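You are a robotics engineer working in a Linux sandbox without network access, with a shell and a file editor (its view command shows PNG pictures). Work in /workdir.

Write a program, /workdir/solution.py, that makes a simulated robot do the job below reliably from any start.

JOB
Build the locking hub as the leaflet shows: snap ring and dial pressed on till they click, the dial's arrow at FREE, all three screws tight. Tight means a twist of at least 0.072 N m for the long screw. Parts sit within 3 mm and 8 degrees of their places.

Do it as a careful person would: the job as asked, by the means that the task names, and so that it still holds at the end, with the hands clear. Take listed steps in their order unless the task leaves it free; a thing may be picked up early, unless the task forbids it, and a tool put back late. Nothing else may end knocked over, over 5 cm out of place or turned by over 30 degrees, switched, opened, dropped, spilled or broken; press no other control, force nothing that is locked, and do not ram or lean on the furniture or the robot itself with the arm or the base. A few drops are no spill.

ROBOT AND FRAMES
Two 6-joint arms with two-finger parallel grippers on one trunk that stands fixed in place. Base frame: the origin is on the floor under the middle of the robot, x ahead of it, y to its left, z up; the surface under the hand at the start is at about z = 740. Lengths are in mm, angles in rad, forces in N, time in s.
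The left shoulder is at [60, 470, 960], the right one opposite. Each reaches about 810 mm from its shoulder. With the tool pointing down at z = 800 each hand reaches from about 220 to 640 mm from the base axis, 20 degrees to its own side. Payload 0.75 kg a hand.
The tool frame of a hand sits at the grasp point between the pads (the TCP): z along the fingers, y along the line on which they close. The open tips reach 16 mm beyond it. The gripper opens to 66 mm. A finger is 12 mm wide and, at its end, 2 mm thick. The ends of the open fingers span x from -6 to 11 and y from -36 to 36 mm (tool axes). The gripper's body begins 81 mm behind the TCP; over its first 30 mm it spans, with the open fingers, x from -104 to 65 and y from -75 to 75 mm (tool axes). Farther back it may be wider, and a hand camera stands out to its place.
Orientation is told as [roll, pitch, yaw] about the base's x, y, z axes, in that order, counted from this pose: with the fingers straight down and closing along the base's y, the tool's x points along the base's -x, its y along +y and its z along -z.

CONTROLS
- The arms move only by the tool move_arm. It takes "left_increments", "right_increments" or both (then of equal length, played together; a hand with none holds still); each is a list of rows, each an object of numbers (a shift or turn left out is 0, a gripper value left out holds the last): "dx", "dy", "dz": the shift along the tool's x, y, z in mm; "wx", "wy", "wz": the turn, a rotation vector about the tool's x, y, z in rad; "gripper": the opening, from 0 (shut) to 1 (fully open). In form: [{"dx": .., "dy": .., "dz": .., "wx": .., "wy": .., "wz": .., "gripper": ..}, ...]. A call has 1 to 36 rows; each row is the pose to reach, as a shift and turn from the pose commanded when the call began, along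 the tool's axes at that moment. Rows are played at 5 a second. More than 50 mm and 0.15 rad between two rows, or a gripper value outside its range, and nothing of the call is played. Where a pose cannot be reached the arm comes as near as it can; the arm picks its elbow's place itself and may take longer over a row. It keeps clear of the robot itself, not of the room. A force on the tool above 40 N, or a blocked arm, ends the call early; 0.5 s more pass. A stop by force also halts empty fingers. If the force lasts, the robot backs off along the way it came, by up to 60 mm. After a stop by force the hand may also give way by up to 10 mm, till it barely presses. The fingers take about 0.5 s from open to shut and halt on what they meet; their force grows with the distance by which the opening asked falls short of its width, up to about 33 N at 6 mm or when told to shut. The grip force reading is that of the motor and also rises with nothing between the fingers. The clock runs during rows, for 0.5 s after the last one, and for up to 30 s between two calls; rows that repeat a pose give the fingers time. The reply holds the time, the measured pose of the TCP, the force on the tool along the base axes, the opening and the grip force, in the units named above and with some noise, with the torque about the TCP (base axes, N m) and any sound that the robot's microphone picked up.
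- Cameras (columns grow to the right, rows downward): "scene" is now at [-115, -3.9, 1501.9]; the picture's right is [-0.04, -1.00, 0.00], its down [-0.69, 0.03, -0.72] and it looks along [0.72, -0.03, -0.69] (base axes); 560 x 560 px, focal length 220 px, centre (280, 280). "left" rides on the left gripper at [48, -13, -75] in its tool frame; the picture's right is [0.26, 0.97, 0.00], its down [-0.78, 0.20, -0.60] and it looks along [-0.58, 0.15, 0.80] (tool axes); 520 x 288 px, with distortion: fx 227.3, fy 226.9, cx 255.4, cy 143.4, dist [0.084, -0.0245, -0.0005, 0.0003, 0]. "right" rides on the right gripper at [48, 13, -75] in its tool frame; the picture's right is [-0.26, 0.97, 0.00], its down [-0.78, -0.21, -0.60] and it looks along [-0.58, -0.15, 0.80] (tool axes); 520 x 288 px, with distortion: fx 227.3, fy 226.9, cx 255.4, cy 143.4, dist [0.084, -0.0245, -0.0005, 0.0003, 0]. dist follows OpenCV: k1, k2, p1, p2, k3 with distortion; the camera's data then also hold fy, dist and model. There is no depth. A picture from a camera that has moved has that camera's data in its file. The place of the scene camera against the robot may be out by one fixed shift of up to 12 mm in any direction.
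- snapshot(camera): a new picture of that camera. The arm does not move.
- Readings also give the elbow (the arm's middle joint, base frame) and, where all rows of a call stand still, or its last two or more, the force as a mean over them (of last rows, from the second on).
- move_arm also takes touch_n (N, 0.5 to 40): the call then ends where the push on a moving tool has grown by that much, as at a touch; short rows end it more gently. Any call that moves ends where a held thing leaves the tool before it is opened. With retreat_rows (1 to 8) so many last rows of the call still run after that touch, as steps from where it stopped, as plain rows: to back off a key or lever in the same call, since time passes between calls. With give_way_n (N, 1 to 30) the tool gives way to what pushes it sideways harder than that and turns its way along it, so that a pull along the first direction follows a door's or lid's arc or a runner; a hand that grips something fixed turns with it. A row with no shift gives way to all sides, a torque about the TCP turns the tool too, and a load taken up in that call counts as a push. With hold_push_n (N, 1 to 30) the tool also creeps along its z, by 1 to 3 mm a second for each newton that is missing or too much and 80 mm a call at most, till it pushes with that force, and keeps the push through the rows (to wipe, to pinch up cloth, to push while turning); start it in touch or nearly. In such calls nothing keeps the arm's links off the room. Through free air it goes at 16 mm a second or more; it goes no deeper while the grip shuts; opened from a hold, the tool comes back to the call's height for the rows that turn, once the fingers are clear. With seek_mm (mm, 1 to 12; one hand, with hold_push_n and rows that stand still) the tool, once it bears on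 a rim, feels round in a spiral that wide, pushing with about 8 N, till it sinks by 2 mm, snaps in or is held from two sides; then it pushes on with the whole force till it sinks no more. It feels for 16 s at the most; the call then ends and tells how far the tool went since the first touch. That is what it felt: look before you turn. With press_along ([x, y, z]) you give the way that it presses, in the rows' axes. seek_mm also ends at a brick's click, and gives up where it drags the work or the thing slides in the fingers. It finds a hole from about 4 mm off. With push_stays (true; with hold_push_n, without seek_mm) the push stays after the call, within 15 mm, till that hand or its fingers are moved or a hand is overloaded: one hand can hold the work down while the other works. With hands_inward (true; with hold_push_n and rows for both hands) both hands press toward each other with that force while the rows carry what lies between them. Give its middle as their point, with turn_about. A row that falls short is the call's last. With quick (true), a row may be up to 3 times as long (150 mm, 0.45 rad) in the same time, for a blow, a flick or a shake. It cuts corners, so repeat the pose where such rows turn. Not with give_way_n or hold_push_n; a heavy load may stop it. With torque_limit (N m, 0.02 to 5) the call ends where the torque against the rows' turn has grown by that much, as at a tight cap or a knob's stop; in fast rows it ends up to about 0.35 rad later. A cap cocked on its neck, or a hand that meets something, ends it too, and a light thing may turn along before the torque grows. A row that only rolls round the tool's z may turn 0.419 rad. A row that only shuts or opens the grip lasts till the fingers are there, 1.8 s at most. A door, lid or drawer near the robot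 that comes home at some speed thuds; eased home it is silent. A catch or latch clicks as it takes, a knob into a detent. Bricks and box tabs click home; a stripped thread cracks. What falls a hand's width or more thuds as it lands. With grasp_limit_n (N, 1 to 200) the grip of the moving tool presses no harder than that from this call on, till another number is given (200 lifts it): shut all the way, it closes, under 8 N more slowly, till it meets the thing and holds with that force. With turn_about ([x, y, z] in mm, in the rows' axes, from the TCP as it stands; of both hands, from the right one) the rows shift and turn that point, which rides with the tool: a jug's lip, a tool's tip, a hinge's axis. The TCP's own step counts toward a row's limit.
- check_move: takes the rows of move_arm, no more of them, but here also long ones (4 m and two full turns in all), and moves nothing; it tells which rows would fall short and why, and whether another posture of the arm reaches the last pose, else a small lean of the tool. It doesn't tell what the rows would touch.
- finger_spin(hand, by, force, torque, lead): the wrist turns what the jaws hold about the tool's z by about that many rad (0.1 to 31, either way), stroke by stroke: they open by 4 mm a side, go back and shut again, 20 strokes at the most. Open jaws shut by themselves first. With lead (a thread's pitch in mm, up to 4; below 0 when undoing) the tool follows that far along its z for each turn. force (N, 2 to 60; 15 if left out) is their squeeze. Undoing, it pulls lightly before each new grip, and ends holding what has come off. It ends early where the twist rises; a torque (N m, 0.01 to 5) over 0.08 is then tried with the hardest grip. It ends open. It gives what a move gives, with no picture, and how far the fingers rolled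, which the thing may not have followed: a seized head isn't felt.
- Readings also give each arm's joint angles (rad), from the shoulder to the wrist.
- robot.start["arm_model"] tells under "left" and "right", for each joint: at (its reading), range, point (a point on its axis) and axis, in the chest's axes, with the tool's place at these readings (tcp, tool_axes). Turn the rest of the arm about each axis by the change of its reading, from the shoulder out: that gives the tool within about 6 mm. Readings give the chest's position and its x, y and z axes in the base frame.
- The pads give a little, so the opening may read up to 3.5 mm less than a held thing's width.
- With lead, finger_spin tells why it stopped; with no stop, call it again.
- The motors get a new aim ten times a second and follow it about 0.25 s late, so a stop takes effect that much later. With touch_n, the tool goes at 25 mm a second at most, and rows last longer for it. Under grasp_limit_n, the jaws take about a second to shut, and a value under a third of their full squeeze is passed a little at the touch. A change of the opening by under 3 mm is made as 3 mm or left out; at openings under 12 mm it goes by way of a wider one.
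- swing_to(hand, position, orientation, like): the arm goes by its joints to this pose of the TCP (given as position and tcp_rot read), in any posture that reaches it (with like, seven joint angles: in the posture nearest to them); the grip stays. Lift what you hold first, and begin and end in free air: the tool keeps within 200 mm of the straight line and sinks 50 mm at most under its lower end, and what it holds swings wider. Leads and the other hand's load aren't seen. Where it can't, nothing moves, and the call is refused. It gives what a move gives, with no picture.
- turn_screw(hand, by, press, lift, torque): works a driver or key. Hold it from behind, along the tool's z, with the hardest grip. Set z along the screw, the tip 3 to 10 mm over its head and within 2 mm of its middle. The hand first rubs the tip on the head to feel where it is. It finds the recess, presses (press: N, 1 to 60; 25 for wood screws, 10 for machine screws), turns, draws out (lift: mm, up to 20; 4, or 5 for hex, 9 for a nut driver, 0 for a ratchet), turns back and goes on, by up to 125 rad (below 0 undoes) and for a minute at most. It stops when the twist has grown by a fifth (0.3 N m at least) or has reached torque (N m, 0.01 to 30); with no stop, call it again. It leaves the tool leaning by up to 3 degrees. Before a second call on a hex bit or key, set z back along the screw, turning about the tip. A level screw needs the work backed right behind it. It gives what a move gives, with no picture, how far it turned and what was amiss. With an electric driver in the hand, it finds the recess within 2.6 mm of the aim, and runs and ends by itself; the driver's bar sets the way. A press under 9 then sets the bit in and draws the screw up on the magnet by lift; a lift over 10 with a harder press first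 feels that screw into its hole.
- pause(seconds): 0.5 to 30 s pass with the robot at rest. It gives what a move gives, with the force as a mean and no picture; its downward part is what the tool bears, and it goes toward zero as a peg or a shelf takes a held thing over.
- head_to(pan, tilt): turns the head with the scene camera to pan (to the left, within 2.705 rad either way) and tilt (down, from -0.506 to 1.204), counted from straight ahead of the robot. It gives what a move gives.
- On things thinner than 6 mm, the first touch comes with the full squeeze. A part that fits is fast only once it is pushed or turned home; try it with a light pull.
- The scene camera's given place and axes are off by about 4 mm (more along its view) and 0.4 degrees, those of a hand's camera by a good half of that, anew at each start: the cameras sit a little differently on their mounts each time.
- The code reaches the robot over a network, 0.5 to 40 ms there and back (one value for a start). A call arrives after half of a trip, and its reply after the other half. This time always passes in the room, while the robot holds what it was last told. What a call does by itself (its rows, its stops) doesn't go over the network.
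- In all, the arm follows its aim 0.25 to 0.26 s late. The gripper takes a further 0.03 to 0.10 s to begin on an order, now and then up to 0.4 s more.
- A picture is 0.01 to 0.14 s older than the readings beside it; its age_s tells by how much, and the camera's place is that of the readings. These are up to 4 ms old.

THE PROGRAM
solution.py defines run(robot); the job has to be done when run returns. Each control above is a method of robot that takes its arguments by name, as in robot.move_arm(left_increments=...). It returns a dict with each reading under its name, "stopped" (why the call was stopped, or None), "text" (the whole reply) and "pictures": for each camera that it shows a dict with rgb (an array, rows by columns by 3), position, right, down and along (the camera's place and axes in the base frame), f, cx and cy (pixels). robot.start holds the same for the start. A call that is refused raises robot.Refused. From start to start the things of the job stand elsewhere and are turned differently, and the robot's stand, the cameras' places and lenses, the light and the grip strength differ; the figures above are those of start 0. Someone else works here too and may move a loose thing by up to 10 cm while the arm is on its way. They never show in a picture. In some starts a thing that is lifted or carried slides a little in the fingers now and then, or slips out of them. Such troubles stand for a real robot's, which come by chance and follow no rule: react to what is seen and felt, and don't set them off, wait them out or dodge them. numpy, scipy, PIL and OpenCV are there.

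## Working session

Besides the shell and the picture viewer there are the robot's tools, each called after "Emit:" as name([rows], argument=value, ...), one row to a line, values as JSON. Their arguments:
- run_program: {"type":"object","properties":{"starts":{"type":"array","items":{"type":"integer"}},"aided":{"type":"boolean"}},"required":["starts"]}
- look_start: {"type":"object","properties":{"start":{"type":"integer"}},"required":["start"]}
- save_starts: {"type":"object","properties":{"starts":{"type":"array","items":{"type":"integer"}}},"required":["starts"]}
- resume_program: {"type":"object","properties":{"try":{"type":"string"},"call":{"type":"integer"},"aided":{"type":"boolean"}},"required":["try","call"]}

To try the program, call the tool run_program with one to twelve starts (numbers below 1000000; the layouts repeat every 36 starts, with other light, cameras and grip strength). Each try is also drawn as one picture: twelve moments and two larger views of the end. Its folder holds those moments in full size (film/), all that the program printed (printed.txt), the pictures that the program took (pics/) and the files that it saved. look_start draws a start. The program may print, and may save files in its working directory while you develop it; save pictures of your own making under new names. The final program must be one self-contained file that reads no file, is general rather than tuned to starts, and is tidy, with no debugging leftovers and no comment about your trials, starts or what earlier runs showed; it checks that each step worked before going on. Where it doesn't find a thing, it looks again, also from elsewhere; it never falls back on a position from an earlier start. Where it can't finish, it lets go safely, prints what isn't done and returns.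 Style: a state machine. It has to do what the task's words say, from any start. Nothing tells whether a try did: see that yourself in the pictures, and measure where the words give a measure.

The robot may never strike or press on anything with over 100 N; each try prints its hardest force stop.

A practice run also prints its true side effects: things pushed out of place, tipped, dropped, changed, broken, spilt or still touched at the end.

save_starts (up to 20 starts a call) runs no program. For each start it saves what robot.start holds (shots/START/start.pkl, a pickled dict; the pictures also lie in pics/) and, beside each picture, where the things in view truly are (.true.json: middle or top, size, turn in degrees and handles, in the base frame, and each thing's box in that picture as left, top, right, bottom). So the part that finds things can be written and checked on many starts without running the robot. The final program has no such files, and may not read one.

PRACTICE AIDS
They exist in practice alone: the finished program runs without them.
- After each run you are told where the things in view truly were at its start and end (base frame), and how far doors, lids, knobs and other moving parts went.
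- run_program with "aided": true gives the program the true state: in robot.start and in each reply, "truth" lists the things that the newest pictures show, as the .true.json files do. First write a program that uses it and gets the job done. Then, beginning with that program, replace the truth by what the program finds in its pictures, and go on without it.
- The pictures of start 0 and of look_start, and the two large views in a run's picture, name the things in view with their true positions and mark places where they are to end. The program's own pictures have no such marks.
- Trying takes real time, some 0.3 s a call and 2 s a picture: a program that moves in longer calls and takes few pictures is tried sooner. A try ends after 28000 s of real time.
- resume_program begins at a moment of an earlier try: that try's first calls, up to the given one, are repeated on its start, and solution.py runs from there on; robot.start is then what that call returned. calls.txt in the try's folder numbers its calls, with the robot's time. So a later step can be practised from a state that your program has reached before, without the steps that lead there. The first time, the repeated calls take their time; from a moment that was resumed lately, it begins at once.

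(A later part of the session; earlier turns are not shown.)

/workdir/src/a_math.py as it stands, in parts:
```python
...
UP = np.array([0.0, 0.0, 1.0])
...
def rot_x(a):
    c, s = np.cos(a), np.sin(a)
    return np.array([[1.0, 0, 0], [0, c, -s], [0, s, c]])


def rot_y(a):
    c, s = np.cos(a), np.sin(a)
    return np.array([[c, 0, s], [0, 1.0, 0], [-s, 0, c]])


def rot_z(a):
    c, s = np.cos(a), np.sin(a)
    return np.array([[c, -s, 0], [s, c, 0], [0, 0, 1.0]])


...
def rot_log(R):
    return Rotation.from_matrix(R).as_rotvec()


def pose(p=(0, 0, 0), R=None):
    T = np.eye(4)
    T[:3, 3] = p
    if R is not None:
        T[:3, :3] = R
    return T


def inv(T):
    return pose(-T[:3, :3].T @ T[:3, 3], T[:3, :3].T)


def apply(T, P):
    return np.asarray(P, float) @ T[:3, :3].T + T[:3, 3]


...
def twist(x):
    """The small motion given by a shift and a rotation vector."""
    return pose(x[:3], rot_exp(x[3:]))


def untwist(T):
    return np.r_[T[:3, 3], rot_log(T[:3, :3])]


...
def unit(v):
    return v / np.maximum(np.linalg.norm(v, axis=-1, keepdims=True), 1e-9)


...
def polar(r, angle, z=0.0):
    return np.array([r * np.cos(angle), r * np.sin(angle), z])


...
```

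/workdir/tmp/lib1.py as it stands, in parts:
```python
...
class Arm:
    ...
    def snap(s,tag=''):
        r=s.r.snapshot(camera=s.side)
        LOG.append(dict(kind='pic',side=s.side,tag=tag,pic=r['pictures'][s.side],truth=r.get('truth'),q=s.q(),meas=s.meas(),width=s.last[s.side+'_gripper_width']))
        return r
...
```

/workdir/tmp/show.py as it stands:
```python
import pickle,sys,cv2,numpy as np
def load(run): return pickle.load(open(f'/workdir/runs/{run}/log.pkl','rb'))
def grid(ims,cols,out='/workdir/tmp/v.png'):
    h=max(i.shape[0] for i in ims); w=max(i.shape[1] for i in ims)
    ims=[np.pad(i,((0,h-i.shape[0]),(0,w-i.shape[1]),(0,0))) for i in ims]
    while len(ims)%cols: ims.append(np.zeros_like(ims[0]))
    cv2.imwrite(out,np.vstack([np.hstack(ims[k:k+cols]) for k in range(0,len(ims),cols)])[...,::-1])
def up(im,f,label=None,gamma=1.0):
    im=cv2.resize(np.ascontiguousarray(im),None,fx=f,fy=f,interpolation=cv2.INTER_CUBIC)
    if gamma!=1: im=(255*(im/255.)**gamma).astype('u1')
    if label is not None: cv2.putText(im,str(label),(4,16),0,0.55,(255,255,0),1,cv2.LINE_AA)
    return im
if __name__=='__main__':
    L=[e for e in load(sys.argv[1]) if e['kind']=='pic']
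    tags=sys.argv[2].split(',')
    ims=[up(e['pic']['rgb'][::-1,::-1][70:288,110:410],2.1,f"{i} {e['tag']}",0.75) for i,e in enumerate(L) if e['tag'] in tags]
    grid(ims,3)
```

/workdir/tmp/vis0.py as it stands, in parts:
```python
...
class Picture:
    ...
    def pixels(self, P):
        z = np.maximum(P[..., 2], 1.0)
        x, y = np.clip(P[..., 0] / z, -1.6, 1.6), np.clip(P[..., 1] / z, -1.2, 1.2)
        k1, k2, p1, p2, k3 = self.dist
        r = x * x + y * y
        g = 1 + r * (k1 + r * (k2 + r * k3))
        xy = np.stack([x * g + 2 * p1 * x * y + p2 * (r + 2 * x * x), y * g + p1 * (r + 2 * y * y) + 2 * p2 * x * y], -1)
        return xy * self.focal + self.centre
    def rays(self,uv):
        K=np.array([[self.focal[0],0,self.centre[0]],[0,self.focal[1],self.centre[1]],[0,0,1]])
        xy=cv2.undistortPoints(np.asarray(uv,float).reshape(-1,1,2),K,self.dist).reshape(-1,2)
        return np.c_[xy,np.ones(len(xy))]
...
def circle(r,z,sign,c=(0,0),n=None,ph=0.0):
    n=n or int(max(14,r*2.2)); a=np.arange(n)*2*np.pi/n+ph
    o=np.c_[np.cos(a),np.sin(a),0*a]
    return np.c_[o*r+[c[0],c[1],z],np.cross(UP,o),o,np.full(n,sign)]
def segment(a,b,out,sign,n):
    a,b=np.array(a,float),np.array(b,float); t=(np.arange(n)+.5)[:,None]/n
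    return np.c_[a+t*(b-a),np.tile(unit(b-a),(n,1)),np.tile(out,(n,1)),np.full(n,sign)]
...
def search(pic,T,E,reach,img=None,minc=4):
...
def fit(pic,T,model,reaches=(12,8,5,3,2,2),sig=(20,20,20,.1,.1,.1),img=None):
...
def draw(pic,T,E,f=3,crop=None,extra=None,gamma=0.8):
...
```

View /workdir/tmp/v.png

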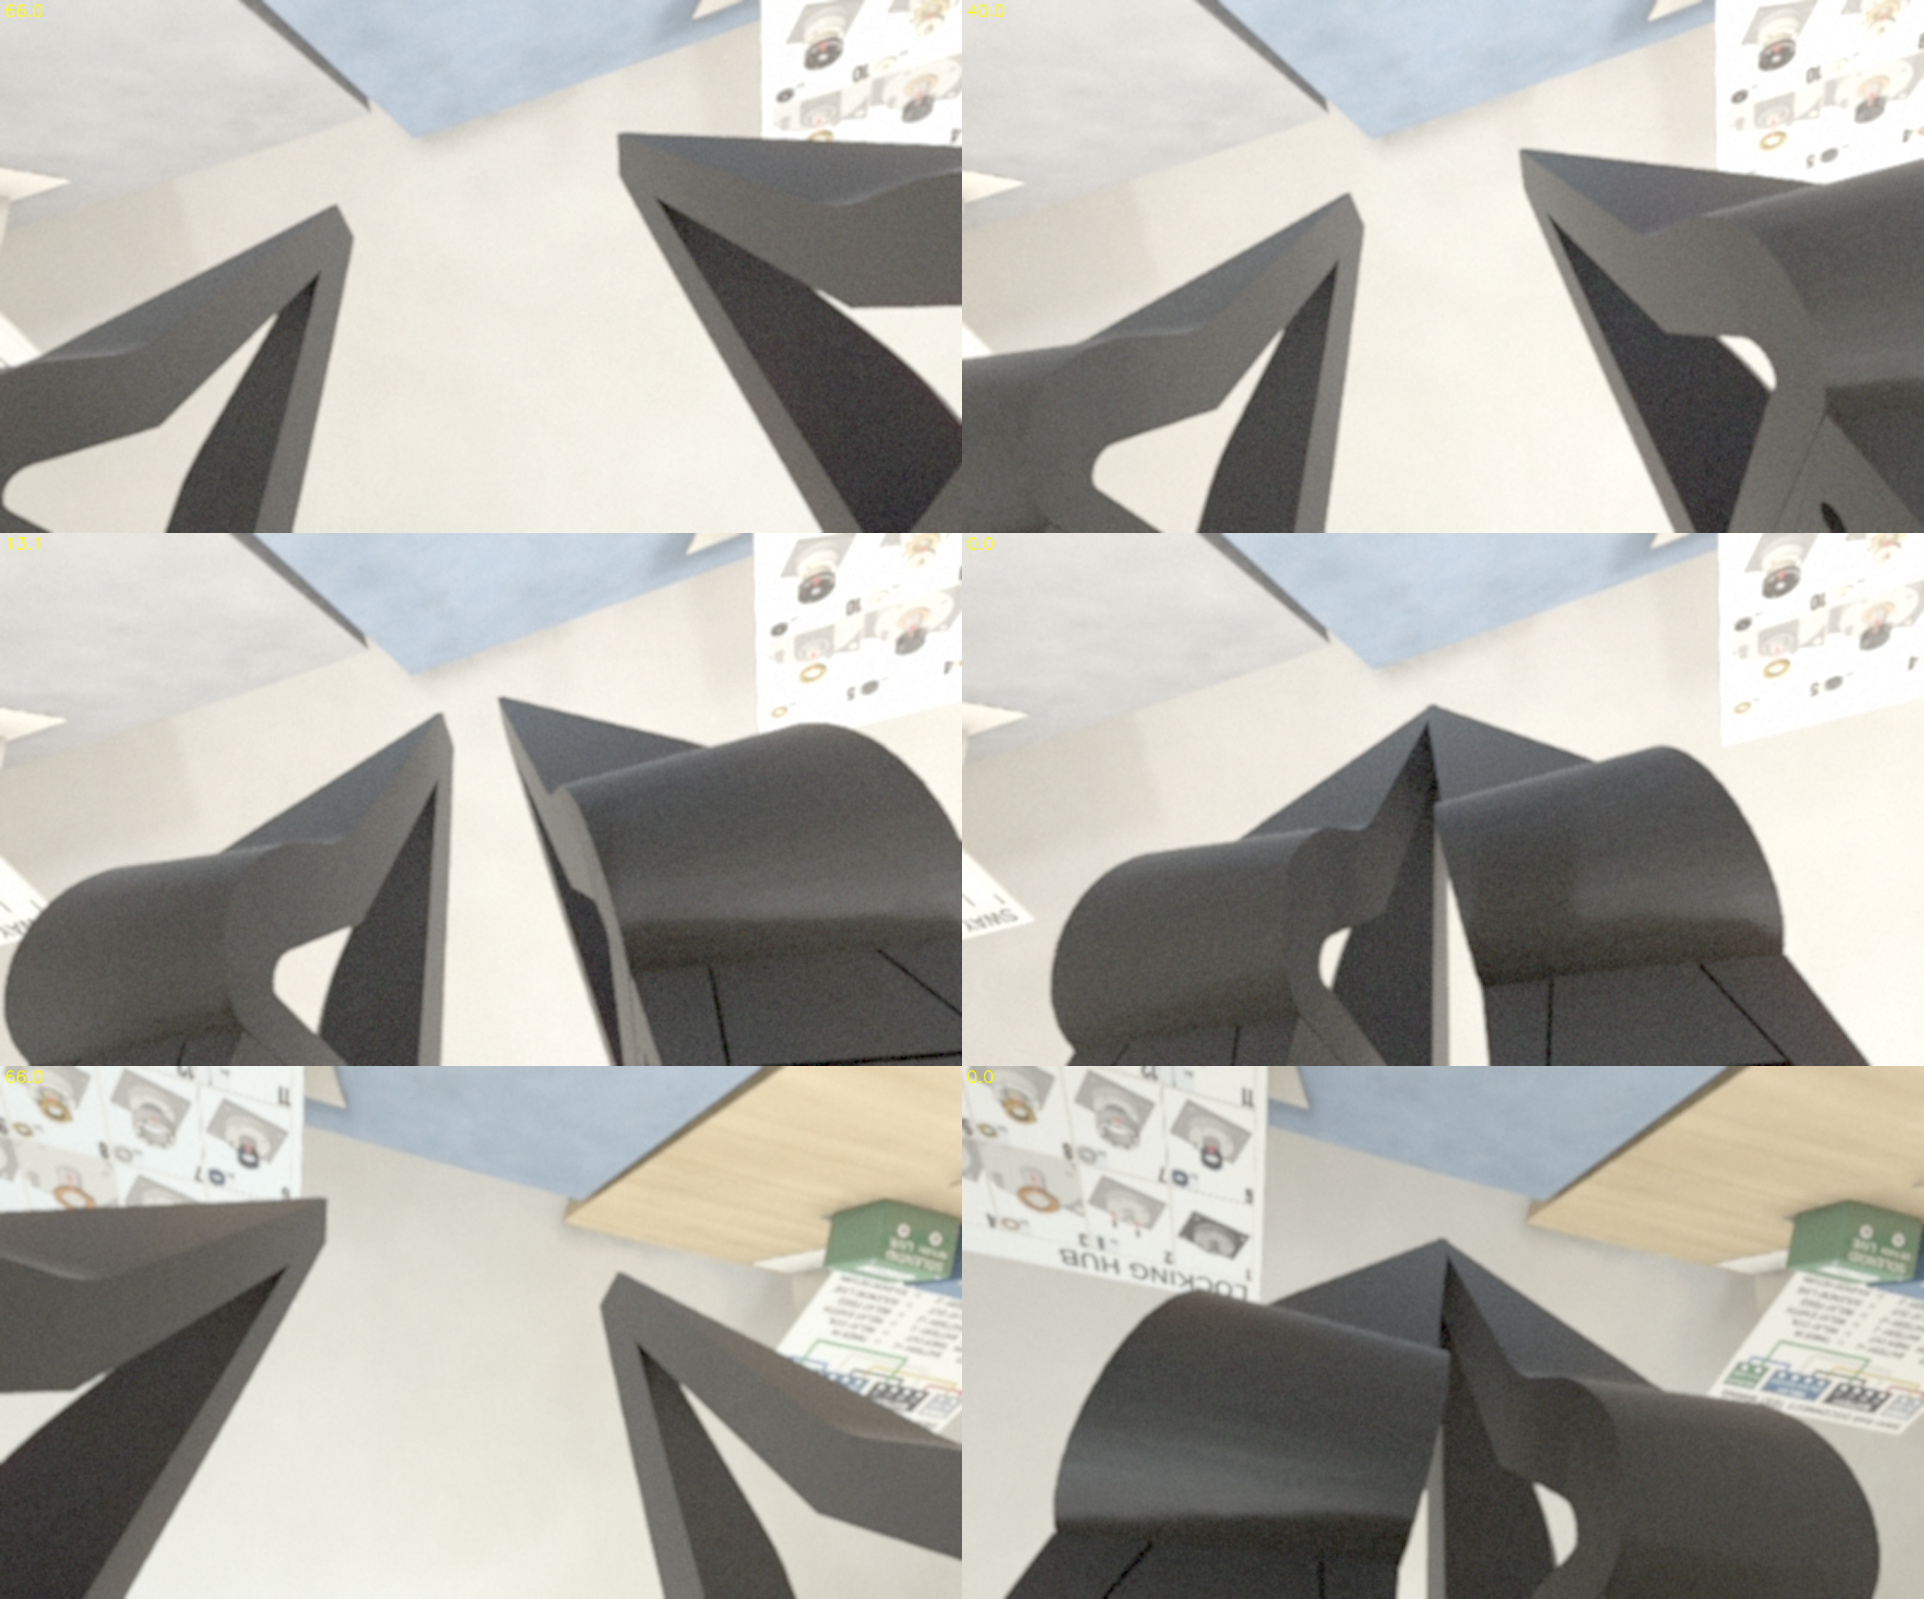

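```bash
cd /workdir; cat > tmp/fing2.py <<'E'
import sys; sys.path.insert(0,'/workdir/tmp')
from show import *
exec(open('/workdir/tmp/vis0.py').read())
np.set_printoptions(precision=3,suppress=True,linewidth=170)
L=[e for e in load('008_start8') if e['kind']=='pic']
for side in ('right','left'):
    M=np.array([inv(pose(*e['meas']))@Picture(e['pic']).read for e in L if e['side']==side]); print(side,M.mean(0),M.std(0).max())
G=[e for e in L if e['tag']=='grip']
MO=np.mean([inv(pose(*e['meas']))@Picture(e['pic']).read for e in L if e['side']=='right'],0)
pic=Picture(G[0]['pic'])
def onplane(uv,y):
    d=pic.rays((np.array(uv)+.5)/1.85-.5)@MO[:3,:3].T; o=MO[:3,3]
    return o+d*((y-o[1])/d[:,1])[:,None]
print(onplane([(620,133),(620,176),(822,530),(657,197),(830,205),(960,170),(852,307)],33))
print(onplane([(337,206),(354,237),(295,530),(319,272),(150,348),(0,370),(160,427)],-33))
def tri(obs):
    A=np.zeros((3,3));b=np.zeros(3)
    for (u,v),w,s in obs:
        d=unit(pic.rays((np.array([[u,v]])+.5)/1.85-.5)[0]@MO[:3,:3].T); o=MO[:3,3]-[0,s*w/2,0]
        if s<0: d=d*[1,-1,1]; o=o*[1,-1,1]
        Q=np.eye(3)-np.outer(d,d); A+=Q; b+=Q@o
    return np.linalg.solve(A,b)
print('near',tri([((620,133),66,1),((337,206),66,-1),((1521-962,150),40,1),((1350-962,193),40,-1),((499,697-533),13.1,1),((442,713-533),13.1,-1)]))
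print('far',tri([((620,176),66,1),((354,237),66,-1),((1525-962,188),40,1),((1364-962,226),40,-1),((454,748-533),13.1,-1)]))
print('notch',tri([((657,197),66,1),((319,272),66,-1),((1548-962,213),40,1),((1338-962,260),40,-1),((437,784-533),13.1,-1)]))
print('kink',tri([((830,205),66,1),((150,348),66,-1),((1645-962,236),40,1),((1205-962,328),40,-1),((552,795-533),13.1,1),((340,842-533),13.1,-1)]))
print('kink2',tri([((852,307),66,1),((160,427),66,-1),((1667-962,333),40,1),((1218-962,408),40,-1),((572,888-533),13.1,1),((362,922-533),13.1,-1)]))
E
python3 tmp/fing2.py
```

```text
right [[ -0.258  -0.775  -0.577  47.968]
 [  0.966  -0.206  -0.155  11.981]
 [  0.001  -0.597   0.802 -74.156]
 [  0.      0.      0.      1.   ]] 0.47813388998746237
left [[  0.254  -0.776  -0.577  47.44 ]
 [  0.967   0.204   0.152 -11.844]
 [ -0.     -0.597   0.802 -75.18 ]
 [  0.      0.      0.      1.   ]] 0.7979627577371248
[[ 10.992  33.     11.765]
 [  0.432  33.     13.59 ]
 [ -6.351  33.    -54.6  ]
 [  7.738  33.    -10.024]
 [ 26.255  33.    -45.884]
 [ 32.463  33.    -53.317]
 [ 20.031  33.    -50.234]]
[[  8.093 -33.     17.482]
 [ -1.385 -33.     17.801]
 [-14.901 -33.    -44.887]
 [  4.096 -33.     -3.922]
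 [ 21.546 -33.    -40.013]
 [ 30.124 -33.    -49.862]
 [ 14.787 -33.    -45.743]]
near [ 7.258  1.06  19.966]
far [-2.613  0.854 19.781]
notch [0.985 2.816 0.492]
kink [ 17.595   7.185 -34.775]
kink2 [  9.602   6.858 -41.44 ]
```

```bash
cd /workdir; cat > tmp/fing3.py <<'E'
import sys; sys.path.insert(0,'/workdir/tmp')
from show import *
exec(open('/workdir/tmp/vis0.py').read())
np.set_printoptions(precision=3,suppress=True,linewidth=170)
R0=np.diag([-1.,1,-1])
def rpy2R(r): return rot_z(r[2])@rot_y(r[1])@rot_x(r[0])@R0
ims=[]
for side in ('right','left'):
    Ms=[]
    for i in list(range(20))+list(range(36,56)):
        s=pickle.load(open(f'shots/{i}/start.pkl','rb')); d=s['pictures'][side]
        M=inv(pose(s[side+'_position'],rpy2R(s[side+'_tcp_rot'])))@Picture(d).read
        Ms.append(np.r_[M[:3,3],rot_log(M[:3,:3]),d['f'],d['fy'],d['cx'],d['cy'],d['dist'][:2]])
        if i<12 and side=='right': ims.append(up(d['rgb'][55:145,160:380],2.8,i,0.6))
    Ms=np.array(Ms); print(side,Ms.mean(0),Ms.std(0))
grid(ims,3)
E
python3 tmp/fing3.py
```

```text
right [ 47.611  12.703 -74.269  -0.448  -0.583   1.759 227.3   226.9   255.4   143.4     0.084  -0.024] [0.495 0.621 0.199 0.001 0.001 0.001 0.    0.    0.    0.    0.    0.   ]
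left [ 47.738 -12.537 -75.283  -0.544  -0.419   1.264 227.3   226.9   255.4   143.4     0.084  -0.024] [0.784 0.756 0.192 0.001 0.001 0.001 0.    0.    0.    0.    0.    0.   ]
```

View /workdir/tmp/v.png

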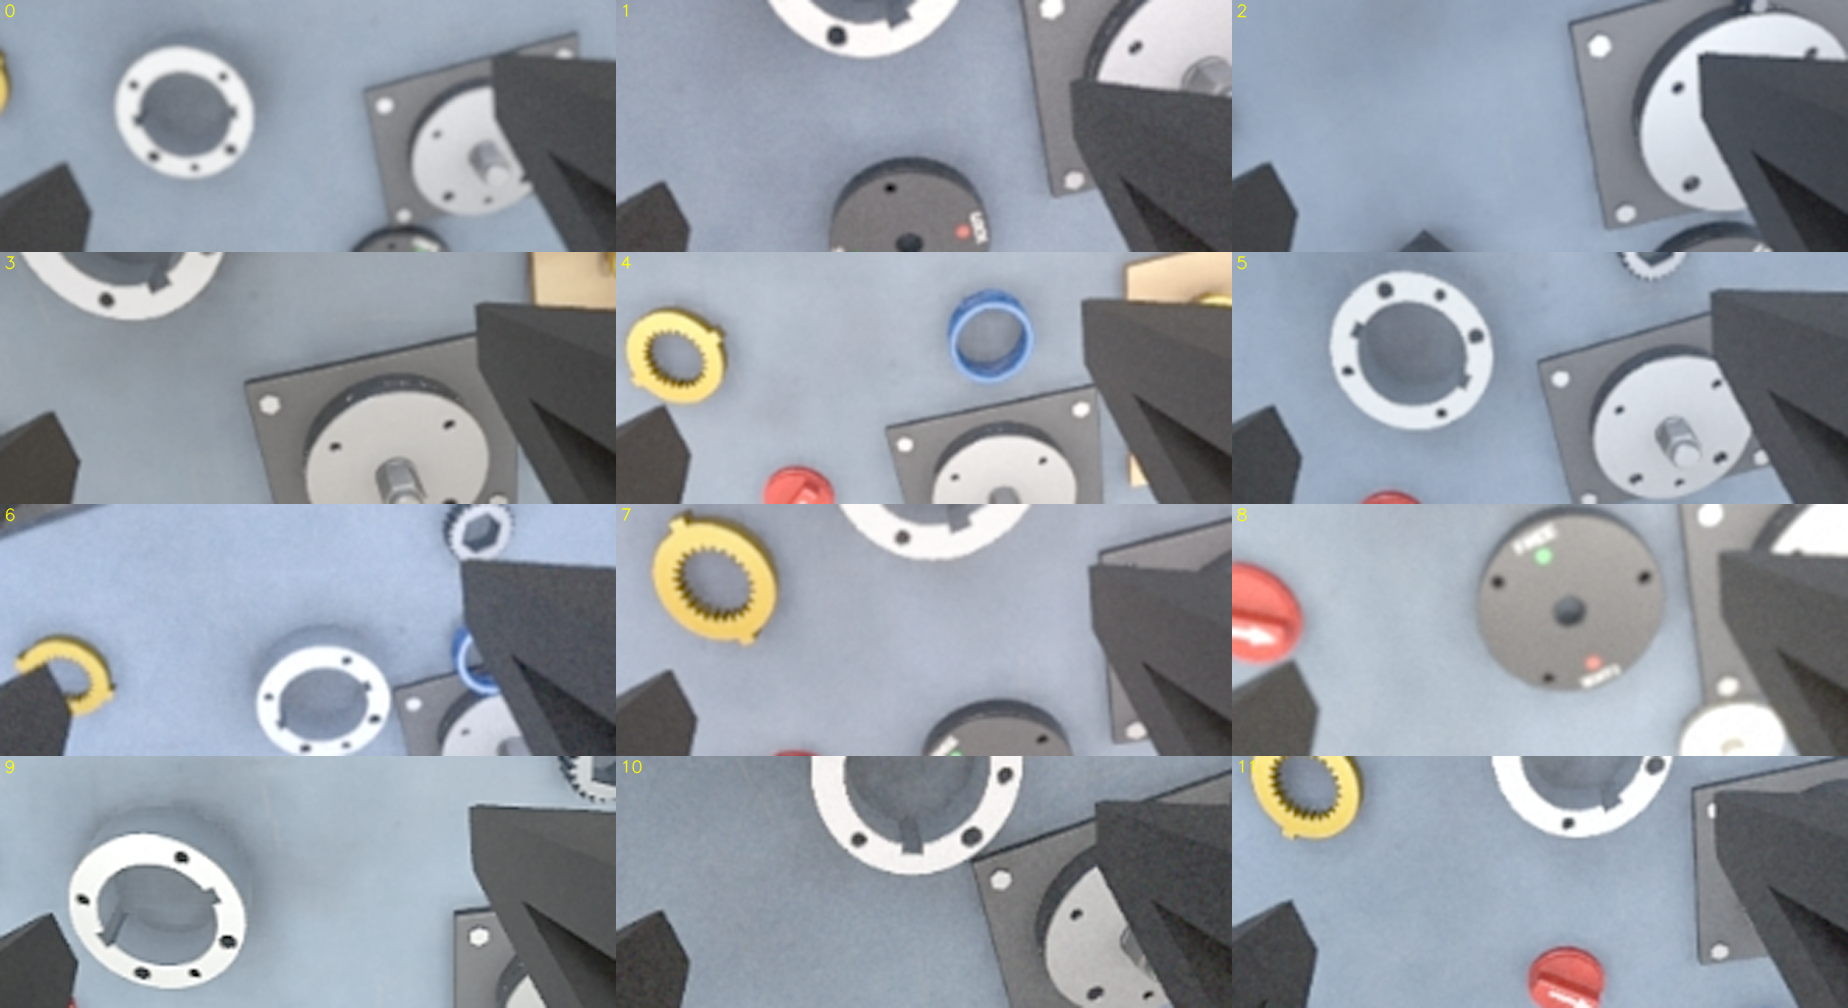

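```bash
cd /workdir; cat > tmp/fing4.py <<'E'
import sys; sys.path.insert(0,'/workdir/tmp')
from show import *
exec(open('/workdir/tmp/vis0.py').read())
from scipy.optimize import least_squares
np.set_printoptions(precision=3,suppress=True,linewidth=170)
def mount(side):
    s=1 if side=='right' else -1
    al=unit(np.array([-0.577,-0.1535*s,0.802])); rt=unit(np.array([-0.2565*s,0.9665,0])); rt=unit(rt-al*(rt@al))
    return pose([47.7,12.6*s,-74.8],np.column_stack([rt,np.cross(al,rt),al]))
L=[e for e in load('008_start8') if e['kind']=='pic']
for side in('right','left'): print(untwist(inv(mount(side))@np.mean([inv(pose(*e['meas']))@Picture(e['pic']).read for e in L if e['side']==side],0)))
G=[e for e in L if e['tag']=='grip' and e['width']>20]
data=[(e['side']+'8',e['side'],e['width'],Picture(e['pic'])) for e in G]
for i in list(range(20))+list(range(36,56)):
    s=pickle.load(open(f'shots/{i}/start.pkl','rb'))
    for side in ('right','left'): data.append((side+str(i),side,s[side+'_gripper_width'],Picture(s['pictures'][side])))
# params: near(3) far(3) farback(x,y at z=-45) outerback(x,y at z=-25)
par=np.array([7.2,1.0,18,-2.6,0.8,18,-9,7,15,16.])
def edges(par,w):
    E=[];ids=[]
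    near,far=par[:3],par[3:6]; fb=np.r_[par[6:8],-45]; ob=np.r_[par[8:10],-25]
    for s in (1,-1):
        m=lambda p: (np.array(p)+[0,w/2,0])*[1,s,1]
        E+=[segment(m(near*.85+far*.15),m(far*.85+near*.15),[0,-s,1],1,8),segment(m(far*.97+fb*.03),m(fb),[-1,-s,0],1,25),segment(m(near*.95+ob*.05),m(ob),[1,0,0.3],1,25)]
    return np.vstack(E)
Ts={k:inv(mount(side)) for k,side,w,p in data}
ims=[]
for it in range(4):
    obs=[]
    for k,side,w,pic in data:
        E=edges(par,w)
        f=fit(pic,Ts[k],lambda eye:(E,[]),reaches=(20,12,8,5,3,2) if it==0 else (4,2),sig=(3,3,3,.01,.01,.01))
        if it==0: Ts[k]=f['T']
        uv,n,off,b,ok,ins=search(pic,f['T'],E,6 if it<2 else 2)
        obs.append((uv+n*off[:,None],n,ok&(b>8)))
    keys=list(Ts)
    sides={k:side for k,side,w,p in data}
    def res(x):
        p=x[:10]; r=[]; EE={}
        for (k,side,w,pic),(tg,n,ok) in zip(data,obs):
            j=10+6*keys.index(k); T=inv(mount(side)@twist(x[j:j+6]))
            if w not in EE: EE[w]=edges(p,w)[:,:3]
            r.append((((tg-pic.pixels(apply(T,EE[w])))*n).sum(1))[ok]/0.3)
        r.append((x[10:].reshape(-1,6)/[2,2,2,.005,.005,.005]).ravel())
        return np.concatenate(r)
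    x0=np.r_[par,np.concatenate([untwist(inv(mount(sides[k]))@inv(Ts[k])) for k in keys])]
    from scipy.sparse import lil_matrix
    m=len(res(x0)); S=lil_matrix((m,len(x0))); r0=0
    for (k,side,w,pic),(tg,n,ok) in zip(data,obs):
        j=10+6*keys.index(k); S[r0:r0+ok.sum(),:10]=1; S[r0:r0+ok.sum(),j:j+6]=1; r0+=ok.sum()
    for j in range(len(x0)-10): S[r0+j,10+j]=1
    o=least_squares(res,x0,jac_sparsity=S,loss='soft_l1',x_scale='jac',max_nfev=25)
    par=o.x[:10]; X=o.x[10:].reshape(-1,6)
    for k,x in zip(keys,X): Ts[k]=inv(mount(sides[k])@twist(x))
    print(par,np.median(abs(o.fun))*.3,X.mean(0),X.std(0))
print(X[:2])
pickle.dump((par,Ts),open('tmp/fing.pkl','wb'))
grid([draw(p,Ts[k],edges(par,w),1.85,gamma=.6) for k,s,w,p in [data[i] for i in (0,3,4,10)]],2)
E
time python3 tmp/fing4.py
```

```text
[-0.667 -0.465  0.457 -0.    -0.001  0.001]
[ 0.664  0.584 -0.039  0.001 -0.002  0.002]
[ 7.201  0.667 16.435 -4.76   0.642 16.401 -6.062  3.668 14.949 16.323] 0.16841087374158545 [ 0.513  2.346 -0.895  0.005 -0.003  0.001] [3.724 4.363 2.877 0.046 0.037 0.011]
[ 6.838  0.296 14.416 -5.825  0.372 14.309 -9.484  4.167 14.247 18.623] 0.22809964763486218 [ 1.364  1.11  -1.27  -0.021 -0.011  0.001] [4.826 4.452 3.031 0.052 0.046 0.01 ]
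[  7.746   0.358  15.7    -4.873   0.56   15.946 -10.163   4.134  15.176  20.067] 0.2142895744087438 [ 1.696  0.083 -0.912 -0.017 -0.014  0.001] [4.751 4.184 3.065 0.047 0.045 0.01 ]
[  8.341   0.323  15.25   -4.37    0.761  16.151 -10.496   3.704  15.774  19.457] 0.20634123475075153 [ 2.13   0.278 -1.474 -0.012 -0.017 -0.   ] [4.626 3.774 3.074 0.042 0.043 0.009]
[[ 0.084  2.156 -1.356  0.005 -0.009 -0.002]
 [-0.711  0.767  1.945 -0.001  0.008  0.002]]
real	0m22.904s
user	0m22.653s
sys	0m0.396s
```

View /workdir/tmp/v.png

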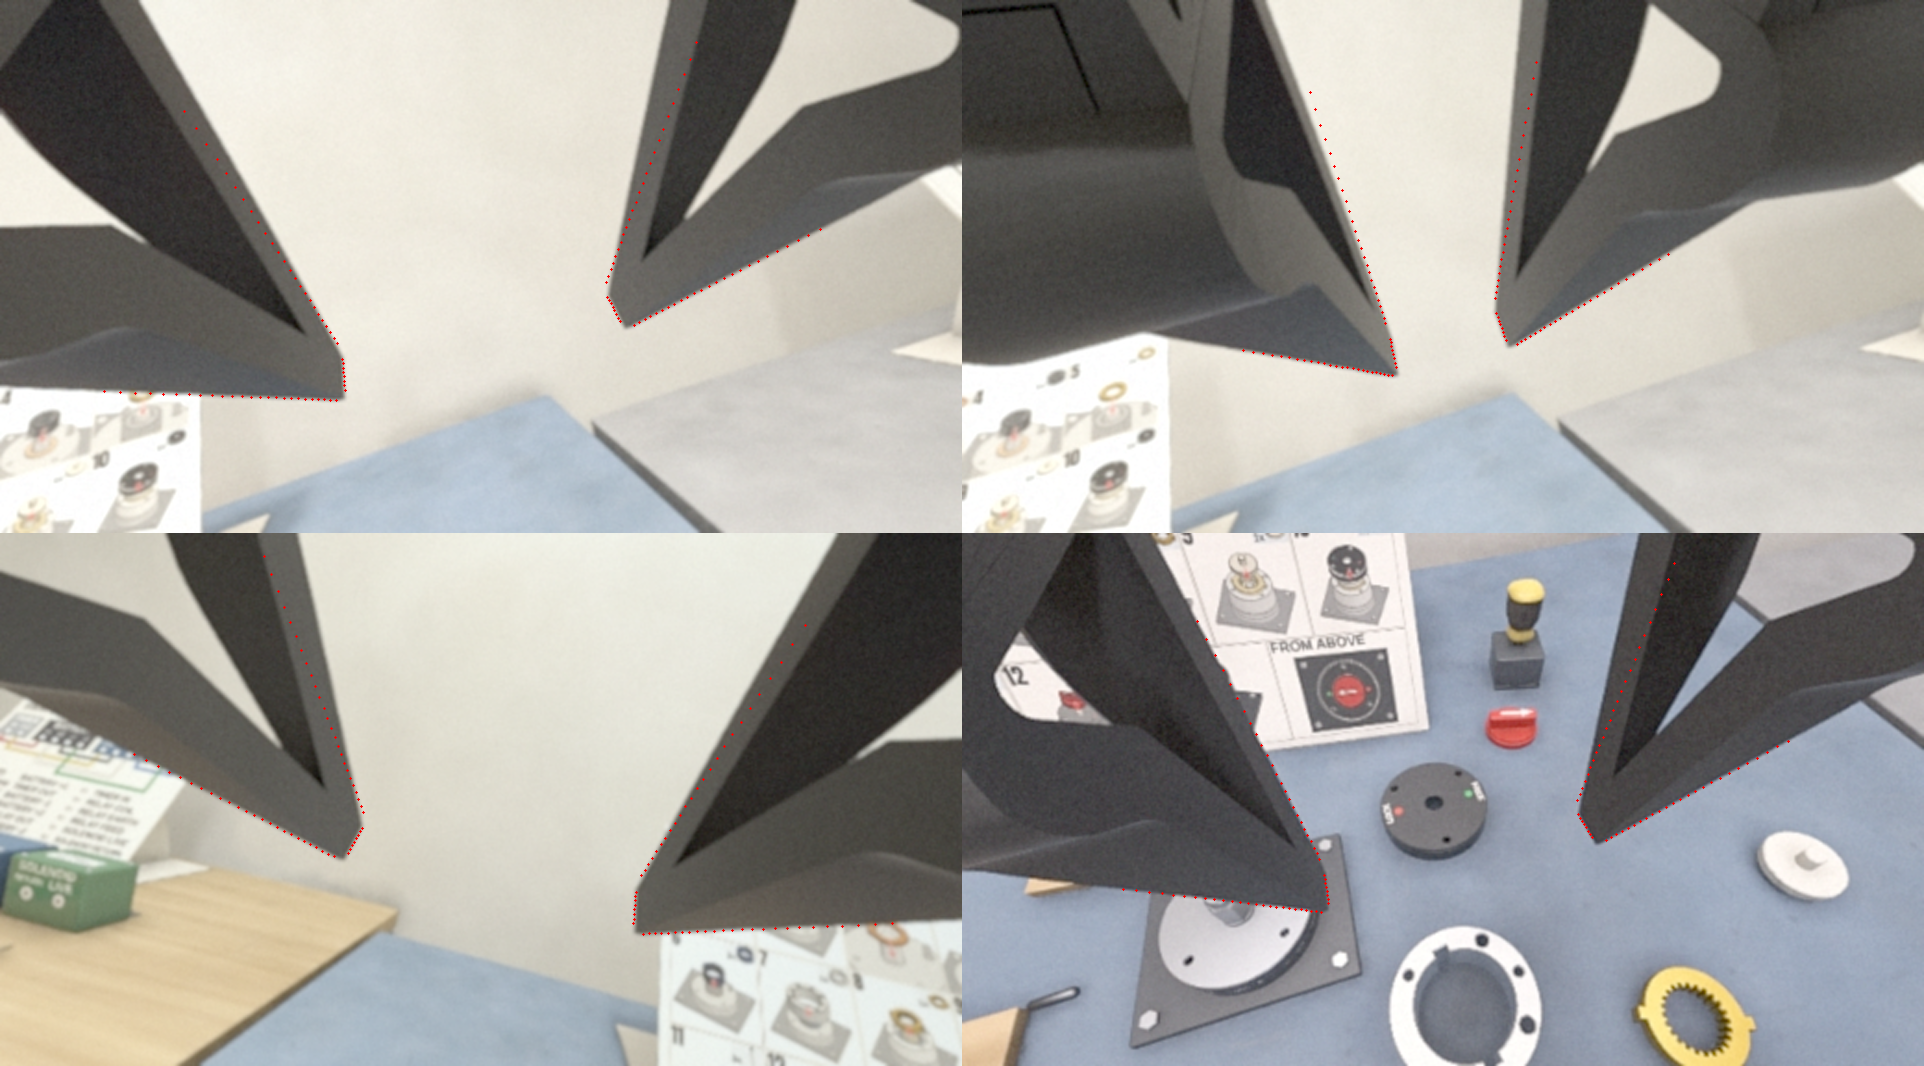

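```bash
cd /workdir; python3 - <<'E'
s=open('tmp/fing4.py').read()
s=s.replace("par=np.array([7.2,1.0,18,-2.6,0.8,18,-9,7,15,16.])","""pic=data[0][3]
def tri_line(obs):
    N=[];b=[]
    for (a,c,w,s) in obs:
        M=mount('right'); d=pic.rays((np.array([a,c])+.5)/1.85-.5)@M[:3,:3].T; o=M[:3,3]-[0,s*w/2,0]
        if s<0: d=d*[1,-1,1]; o=o*[1,-1,1]
        n=unit(np.cross(*d)); N.append(n); b.append(n@o)
    return np.array(N),np.array(b)
N,b=tri_line([((620,176),(822,530),66,1),((354,237),(295,530),66,-1),((563,188),(733,530),40,1),((402,226),(363,530),40,-1),((454,215),(440,530),13.1,-1)])
fb=np.linalg.lstsq(N[:,:2],b+45*N[:,2],rcond=None)[0]
N,b=tri_line([((620,133),(960,146),66,1),((337,206),(60,348),66,-1),((559,150),(858,183),40,1),((388,193),(120,340),40,-1),((499,164),(700,212),13.1,1),((442,180),(220,318),13.1,-1)])
ob=np.linalg.lstsq(N[:,:2],b+25*N[:,2],rcond=None)[0]
par=np.r_[7.2,1.0,19,-2.6,0.8,19,fb,ob]; print(par)
for d in data: d[3].gray=60*np.log(d[3].gray+25)""")
s=s.replace("f=fit(pic,Ts[k],lambda eye:(E,[]),reaches=(20,12,8,5,3,2) if it==0 else (4,2),sig=(3,3,3,.01,.01,.01))","f=max((fit(pic,inv(mount(side)@twist(np.r_[dx,0,0,0])),lambda eye:(E,[]),reaches=(8,5,3,2),sig=(3,3,3,.003,.003,.003)) for dx in [(0,0,0),(2,0,0),(-2,0,0),(0,2,0),(0,-2,0)]),key=lambda f:(f['wc']/(1+f['r']**2)).sum()) if it<2 else dict(T=Ts[k])")
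s=s.replace("if it==0: Ts[k]=f['T']","Ts[k]=f['T']").replace("6 if it<2 else 2","3").replace("ok&(b>8)","ok&(b>4)").replace("[2,2,2,.005,.005,.005]","[1,1,1,.002,.002,.002]").replace("max_nfev=25","max_nfev=60")
open('tmp/fing4.py','w').write(s)
E
time python3 tmp/fing4.py
```

```text
[-0.667 -0.465  0.457 -0.    -0.001  0.001]
[ 0.664  0.584 -0.039  0.001 -0.002  0.002]
[  7.2     1.     19.     -2.6     0.8    19.    -34.681  11.209  15.491  23.117]
[  8.228   0.92   18.133  -1.481   0.37   16.744 -23.486   6.377  17.05   19.062] 0.09714018611933484 [-0.001  0.004 -0.4   -0.     0.001  0.   ] [1.195 1.643 2.916 0.002 0.005 0.003]
[  8.311   0.754  18.132  -1.521   0.298  16.952 -23.581   6.307  17.104  19.057] 0.08431419386255118 [ 0.026 -0.082 -0.201 -0.     0.001  0.   ] [1.341 1.524 2.757 0.002 0.003 0.003]
[  8.312   0.752  18.175  -1.519   0.296  16.993 -23.583   6.303  17.114  19.071] 0.08383299164641675 [ 0.031 -0.11  -0.162 -0.     0.001  0.   ] [1.339 1.523 2.758 0.002 0.003 0.003]
[  8.313   0.752  18.176  -1.519   0.297  16.995 -23.581   6.303  17.116  19.068] 0.0837765561024994 [ 0.031 -0.111 -0.162 -0.     0.001  0.   ] [1.339 1.522 2.758 0.002 0.003 0.003]
[[-1.06   0.189  0.672  0.004 -0.    -0.   ]
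 [ 0.021 -1.23   4.086 -0.002  0.003  0.001]]
real	0m46.654s
user	1m5.210s
sys	0m0.439s
```

```bash
cd /workdir; cat >> tmp/vis0.py <<'E'
def mount0(side):
    s=1 if side=='right' else -1
    al=unit(np.array([-0.577,-0.1535*s,0.802])); rt=unit(np.array([-0.2565*s,0.9665,0])); rt=unit(rt-al*(rt@al))
    return pose([47.7,12.6*s,-74.8],np.column_stack([rt,np.cross(al,rt),al]))
NEAR,FAR,FB,OB=np.array([8.31,.75,18.18]),np.array([-1.52,.3,17.0]),np.array([-23.58,6.3,-45]),np.array([17.12,19.07,-25])
def finger_edges(w):
    E=[]
    for s in (1,-1):
        m=lambda p: (np.array(p)+[0,w/2,0])*[1,s,1]
        E+=[segment(m(NEAR*.85+FAR*.15),m(FAR*.85+NEAR*.15),[0,-s,1],1,8),segment(m(FAR*.97+FB*.03),m(FB),[-1,-s,0],1,25),segment(m(NEAR*.95+OB*.05),m(OB),[1,0,0.3],1,25)]
    return np.vstack(E)
def fit_mount(pic,side,w):
    E=finger_edges(w); img=60*np.log(pic.gray+25)
    f=max((fit(pic,inv(mount0(side)@twist(np.r_[dx,0,0,0])),lambda eye:(E,[]),reaches=(8,5,3,2),sig=(3,3,3,.003,.003,.003),img=img) for dx in [(0,0,0),(2,0,0),(-2,0,0),(0,2,0),(0,-2,0)]),key=lambda f:(f['wc']/(1+f['r']**2)).sum())
    return inv(f['T']),f
HULLS=[np.array([NEAR,FAR,FB,OB,[-34,9,-75],[20.5,26,-42],[18,7,-36],[20,34,-70]]),np.array([[18,7,-36],[25,8,-46],[28,9,-56],[27,10,-66],[18,26,-36],[25,26,-46],[28,27,-56],[27,28,-66],[0,10,-75],[0,30,-75]])]
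def block(pic,M,w,pad=4):
    m=np.zeros(pic.gray.shape,np.uint8)
    for H in HULLS:
        for s in (1,-1):
            V=(H+[0,w/2,0])*[1,s,1]; V=np.vstack([a+(b-a)*t for a,b in itertools.combinations(V,2) for t in (0,.25,.5,.75,1)])
            cv2.fillConvexPoly(m,cv2.convexHull(np.round(pic.pixels(apply(inv(M),V))).astype(np.int32)),1)
    pic.blocked=cv2.dilate(m,cv2.getStructuringElement(cv2.MORPH_ELLIPSE,(2*pad+1,2*pad+1)))>0
E
cat > tmp/base1.py <<'E'
import sys; sys.path.insert(0,'/workdir/tmp')
from show import *
exec(open('/workdir/tmp/vis0.py').read())
from scipy.optimize import least_squares
from scipy.sparse import lil_matrix
np.set_printoptions(precision=3,suppress=True,linewidth=170)
D=dict(R=45.,rs=36.,a1=2.27,a2=-2.27,hs=3.,rd=36.,d1=.785,d2=-.785,hd=4.8,px=55.,py=65.,pz=-20.,bx=46.,by=56.,bz=-17.,br=4.7,top=32.,rt=7.2)
def model(D):
    E=[circle(D['R'],0,-1,n=120)]
    for a in (0,D['a1'],D['a2']): E.append(circle(D['hs'],0,1,polar(D['rs'],a),n=16))
    for a in (D['d1'],D['d2']): E.append(circle(D['hd'],0,1,polar(D['rd'],a),n=20))
    c=np.array([[1,1],[-1,1],[-1,-1],[1,-1]])
    for k in range(4):
        a,b=c[k]*[D['px'],D['py']],c[(k+1)%4]*[D['px'],D['py']]; d=np.r_[b-a,0]
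        E.append(segment([*(a*.97+b*.03),D['pz']],[*(b*.97+a*.03),D['pz']],unit(np.cross(d,UP)),1,30))
        E.append(circle(D['br'],D['bz'],-1,c[k]*[D['bx'],D['by']],n=18))
    E.append(circle(D['rt'],D['top'],0,n=20))
    return np.vstack(E)
SOL=[(0,0,44.5,0,-22,-0.3),(0,0,12,0,0,24),(0,0,8.5,0,0,29)]
def visible(E,eye):
    plate=(abs(E[:,2]-D['pz'])<1e-6)
    return ~(plate&(((eye-E[:,:3])*E[:,6:9]).sum(1)>0))
def mod(eye):
    E=model(D); return E[visible(E,eye)],SOL
if __name__=='__main__':
    data=[]
    for run,c in (('008_start8',(452,30,768)),('007_start12',(447,-65,768))):
        L=[e for e in load(run) if e['kind']=='pic']; M={}
        for side in ('right','left'):
            e=[e for e in L if e['side']==side and e['width']>60][-1]; M[side],f=fit_mount(Picture(e['pic']),side,e['width']); print(side,f['score'],untwist(inv(mount0(side))@M[side]))
        for e in L:
            if not e['tag'].startswith('ba'): continue
            pic=Picture(e['pic']); block(pic,M[e['side']],e['width'])
            C=pose(*e['meas'])@M[e['side']]; T0=inv(C)@pose(c)
            f=max((fit(pic,T0@twist(np.r_[d,0,0,0]),mod,reaches=(20,14,10,6,4,3,2,2),sig=(20,20,20,.06,.06,.06)) for d in [(0,0,0),(8,0,0),(-8,0,0),(0,8,0),(0,-8,0),(0,0,10),(0,0,-10)]),key=lambda f:f['score'])
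            data.append(dict(e=e,pic=pic,T=f['T'],score=f['score'],C=C,run=run,M=M[e['side']]))
    print(np.array([d['score'] for d in data]))
    pickle.dump(data,open('tmp/base.pkl','wb'))
    grid([draw(d['pic'],d['T'],mod(inv(d['T'])[:3,3])[0],1.85) for d in data[1:70:12]],2)
E
time python3 tmp/base1.py
```

```text
right 1.0 [-1.012 -0.096  0.839  0.001 -0.    -0.   ]
left 1.0 [ 0.042 -1.259  4.104 -0.002  0.002  0.001]
right 0.9913793103448276 [ 0.637  1.376 -4.391 -0.    -0.003  0.001]
left 0.9824561403508771 [ 0.559 -1.979 -3.242  0.002  0.003 -0.005]
[0.489 0.587 0.513 0.433 0.57  0.452 0.441 0.57  0.538 0.446 0.605 0.525 0.556 0.468 0.452 0.438 0.547 0.596 0.473 0.613 0.414 0.543 0.551 0.491 0.571 0.621 0.595 0.543
 0.486 0.502 0.557 0.506 0.407 0.574 0.554 0.608 0.549 0.403 0.484 0.534 0.555 0.518 0.546 0.555 0.482 0.578 0.606 0.546 0.542 0.532 0.494 0.517 0.566 0.551 0.532 0.599
 0.585 0.609 0.545 0.645 0.496 0.623 0.577 0.579 0.586 0.571 0.644 0.498 0.752 0.629 0.626 0.737 0.646]
real	0m20.902s
user	0m20.338s
sys	0m0.688s
```

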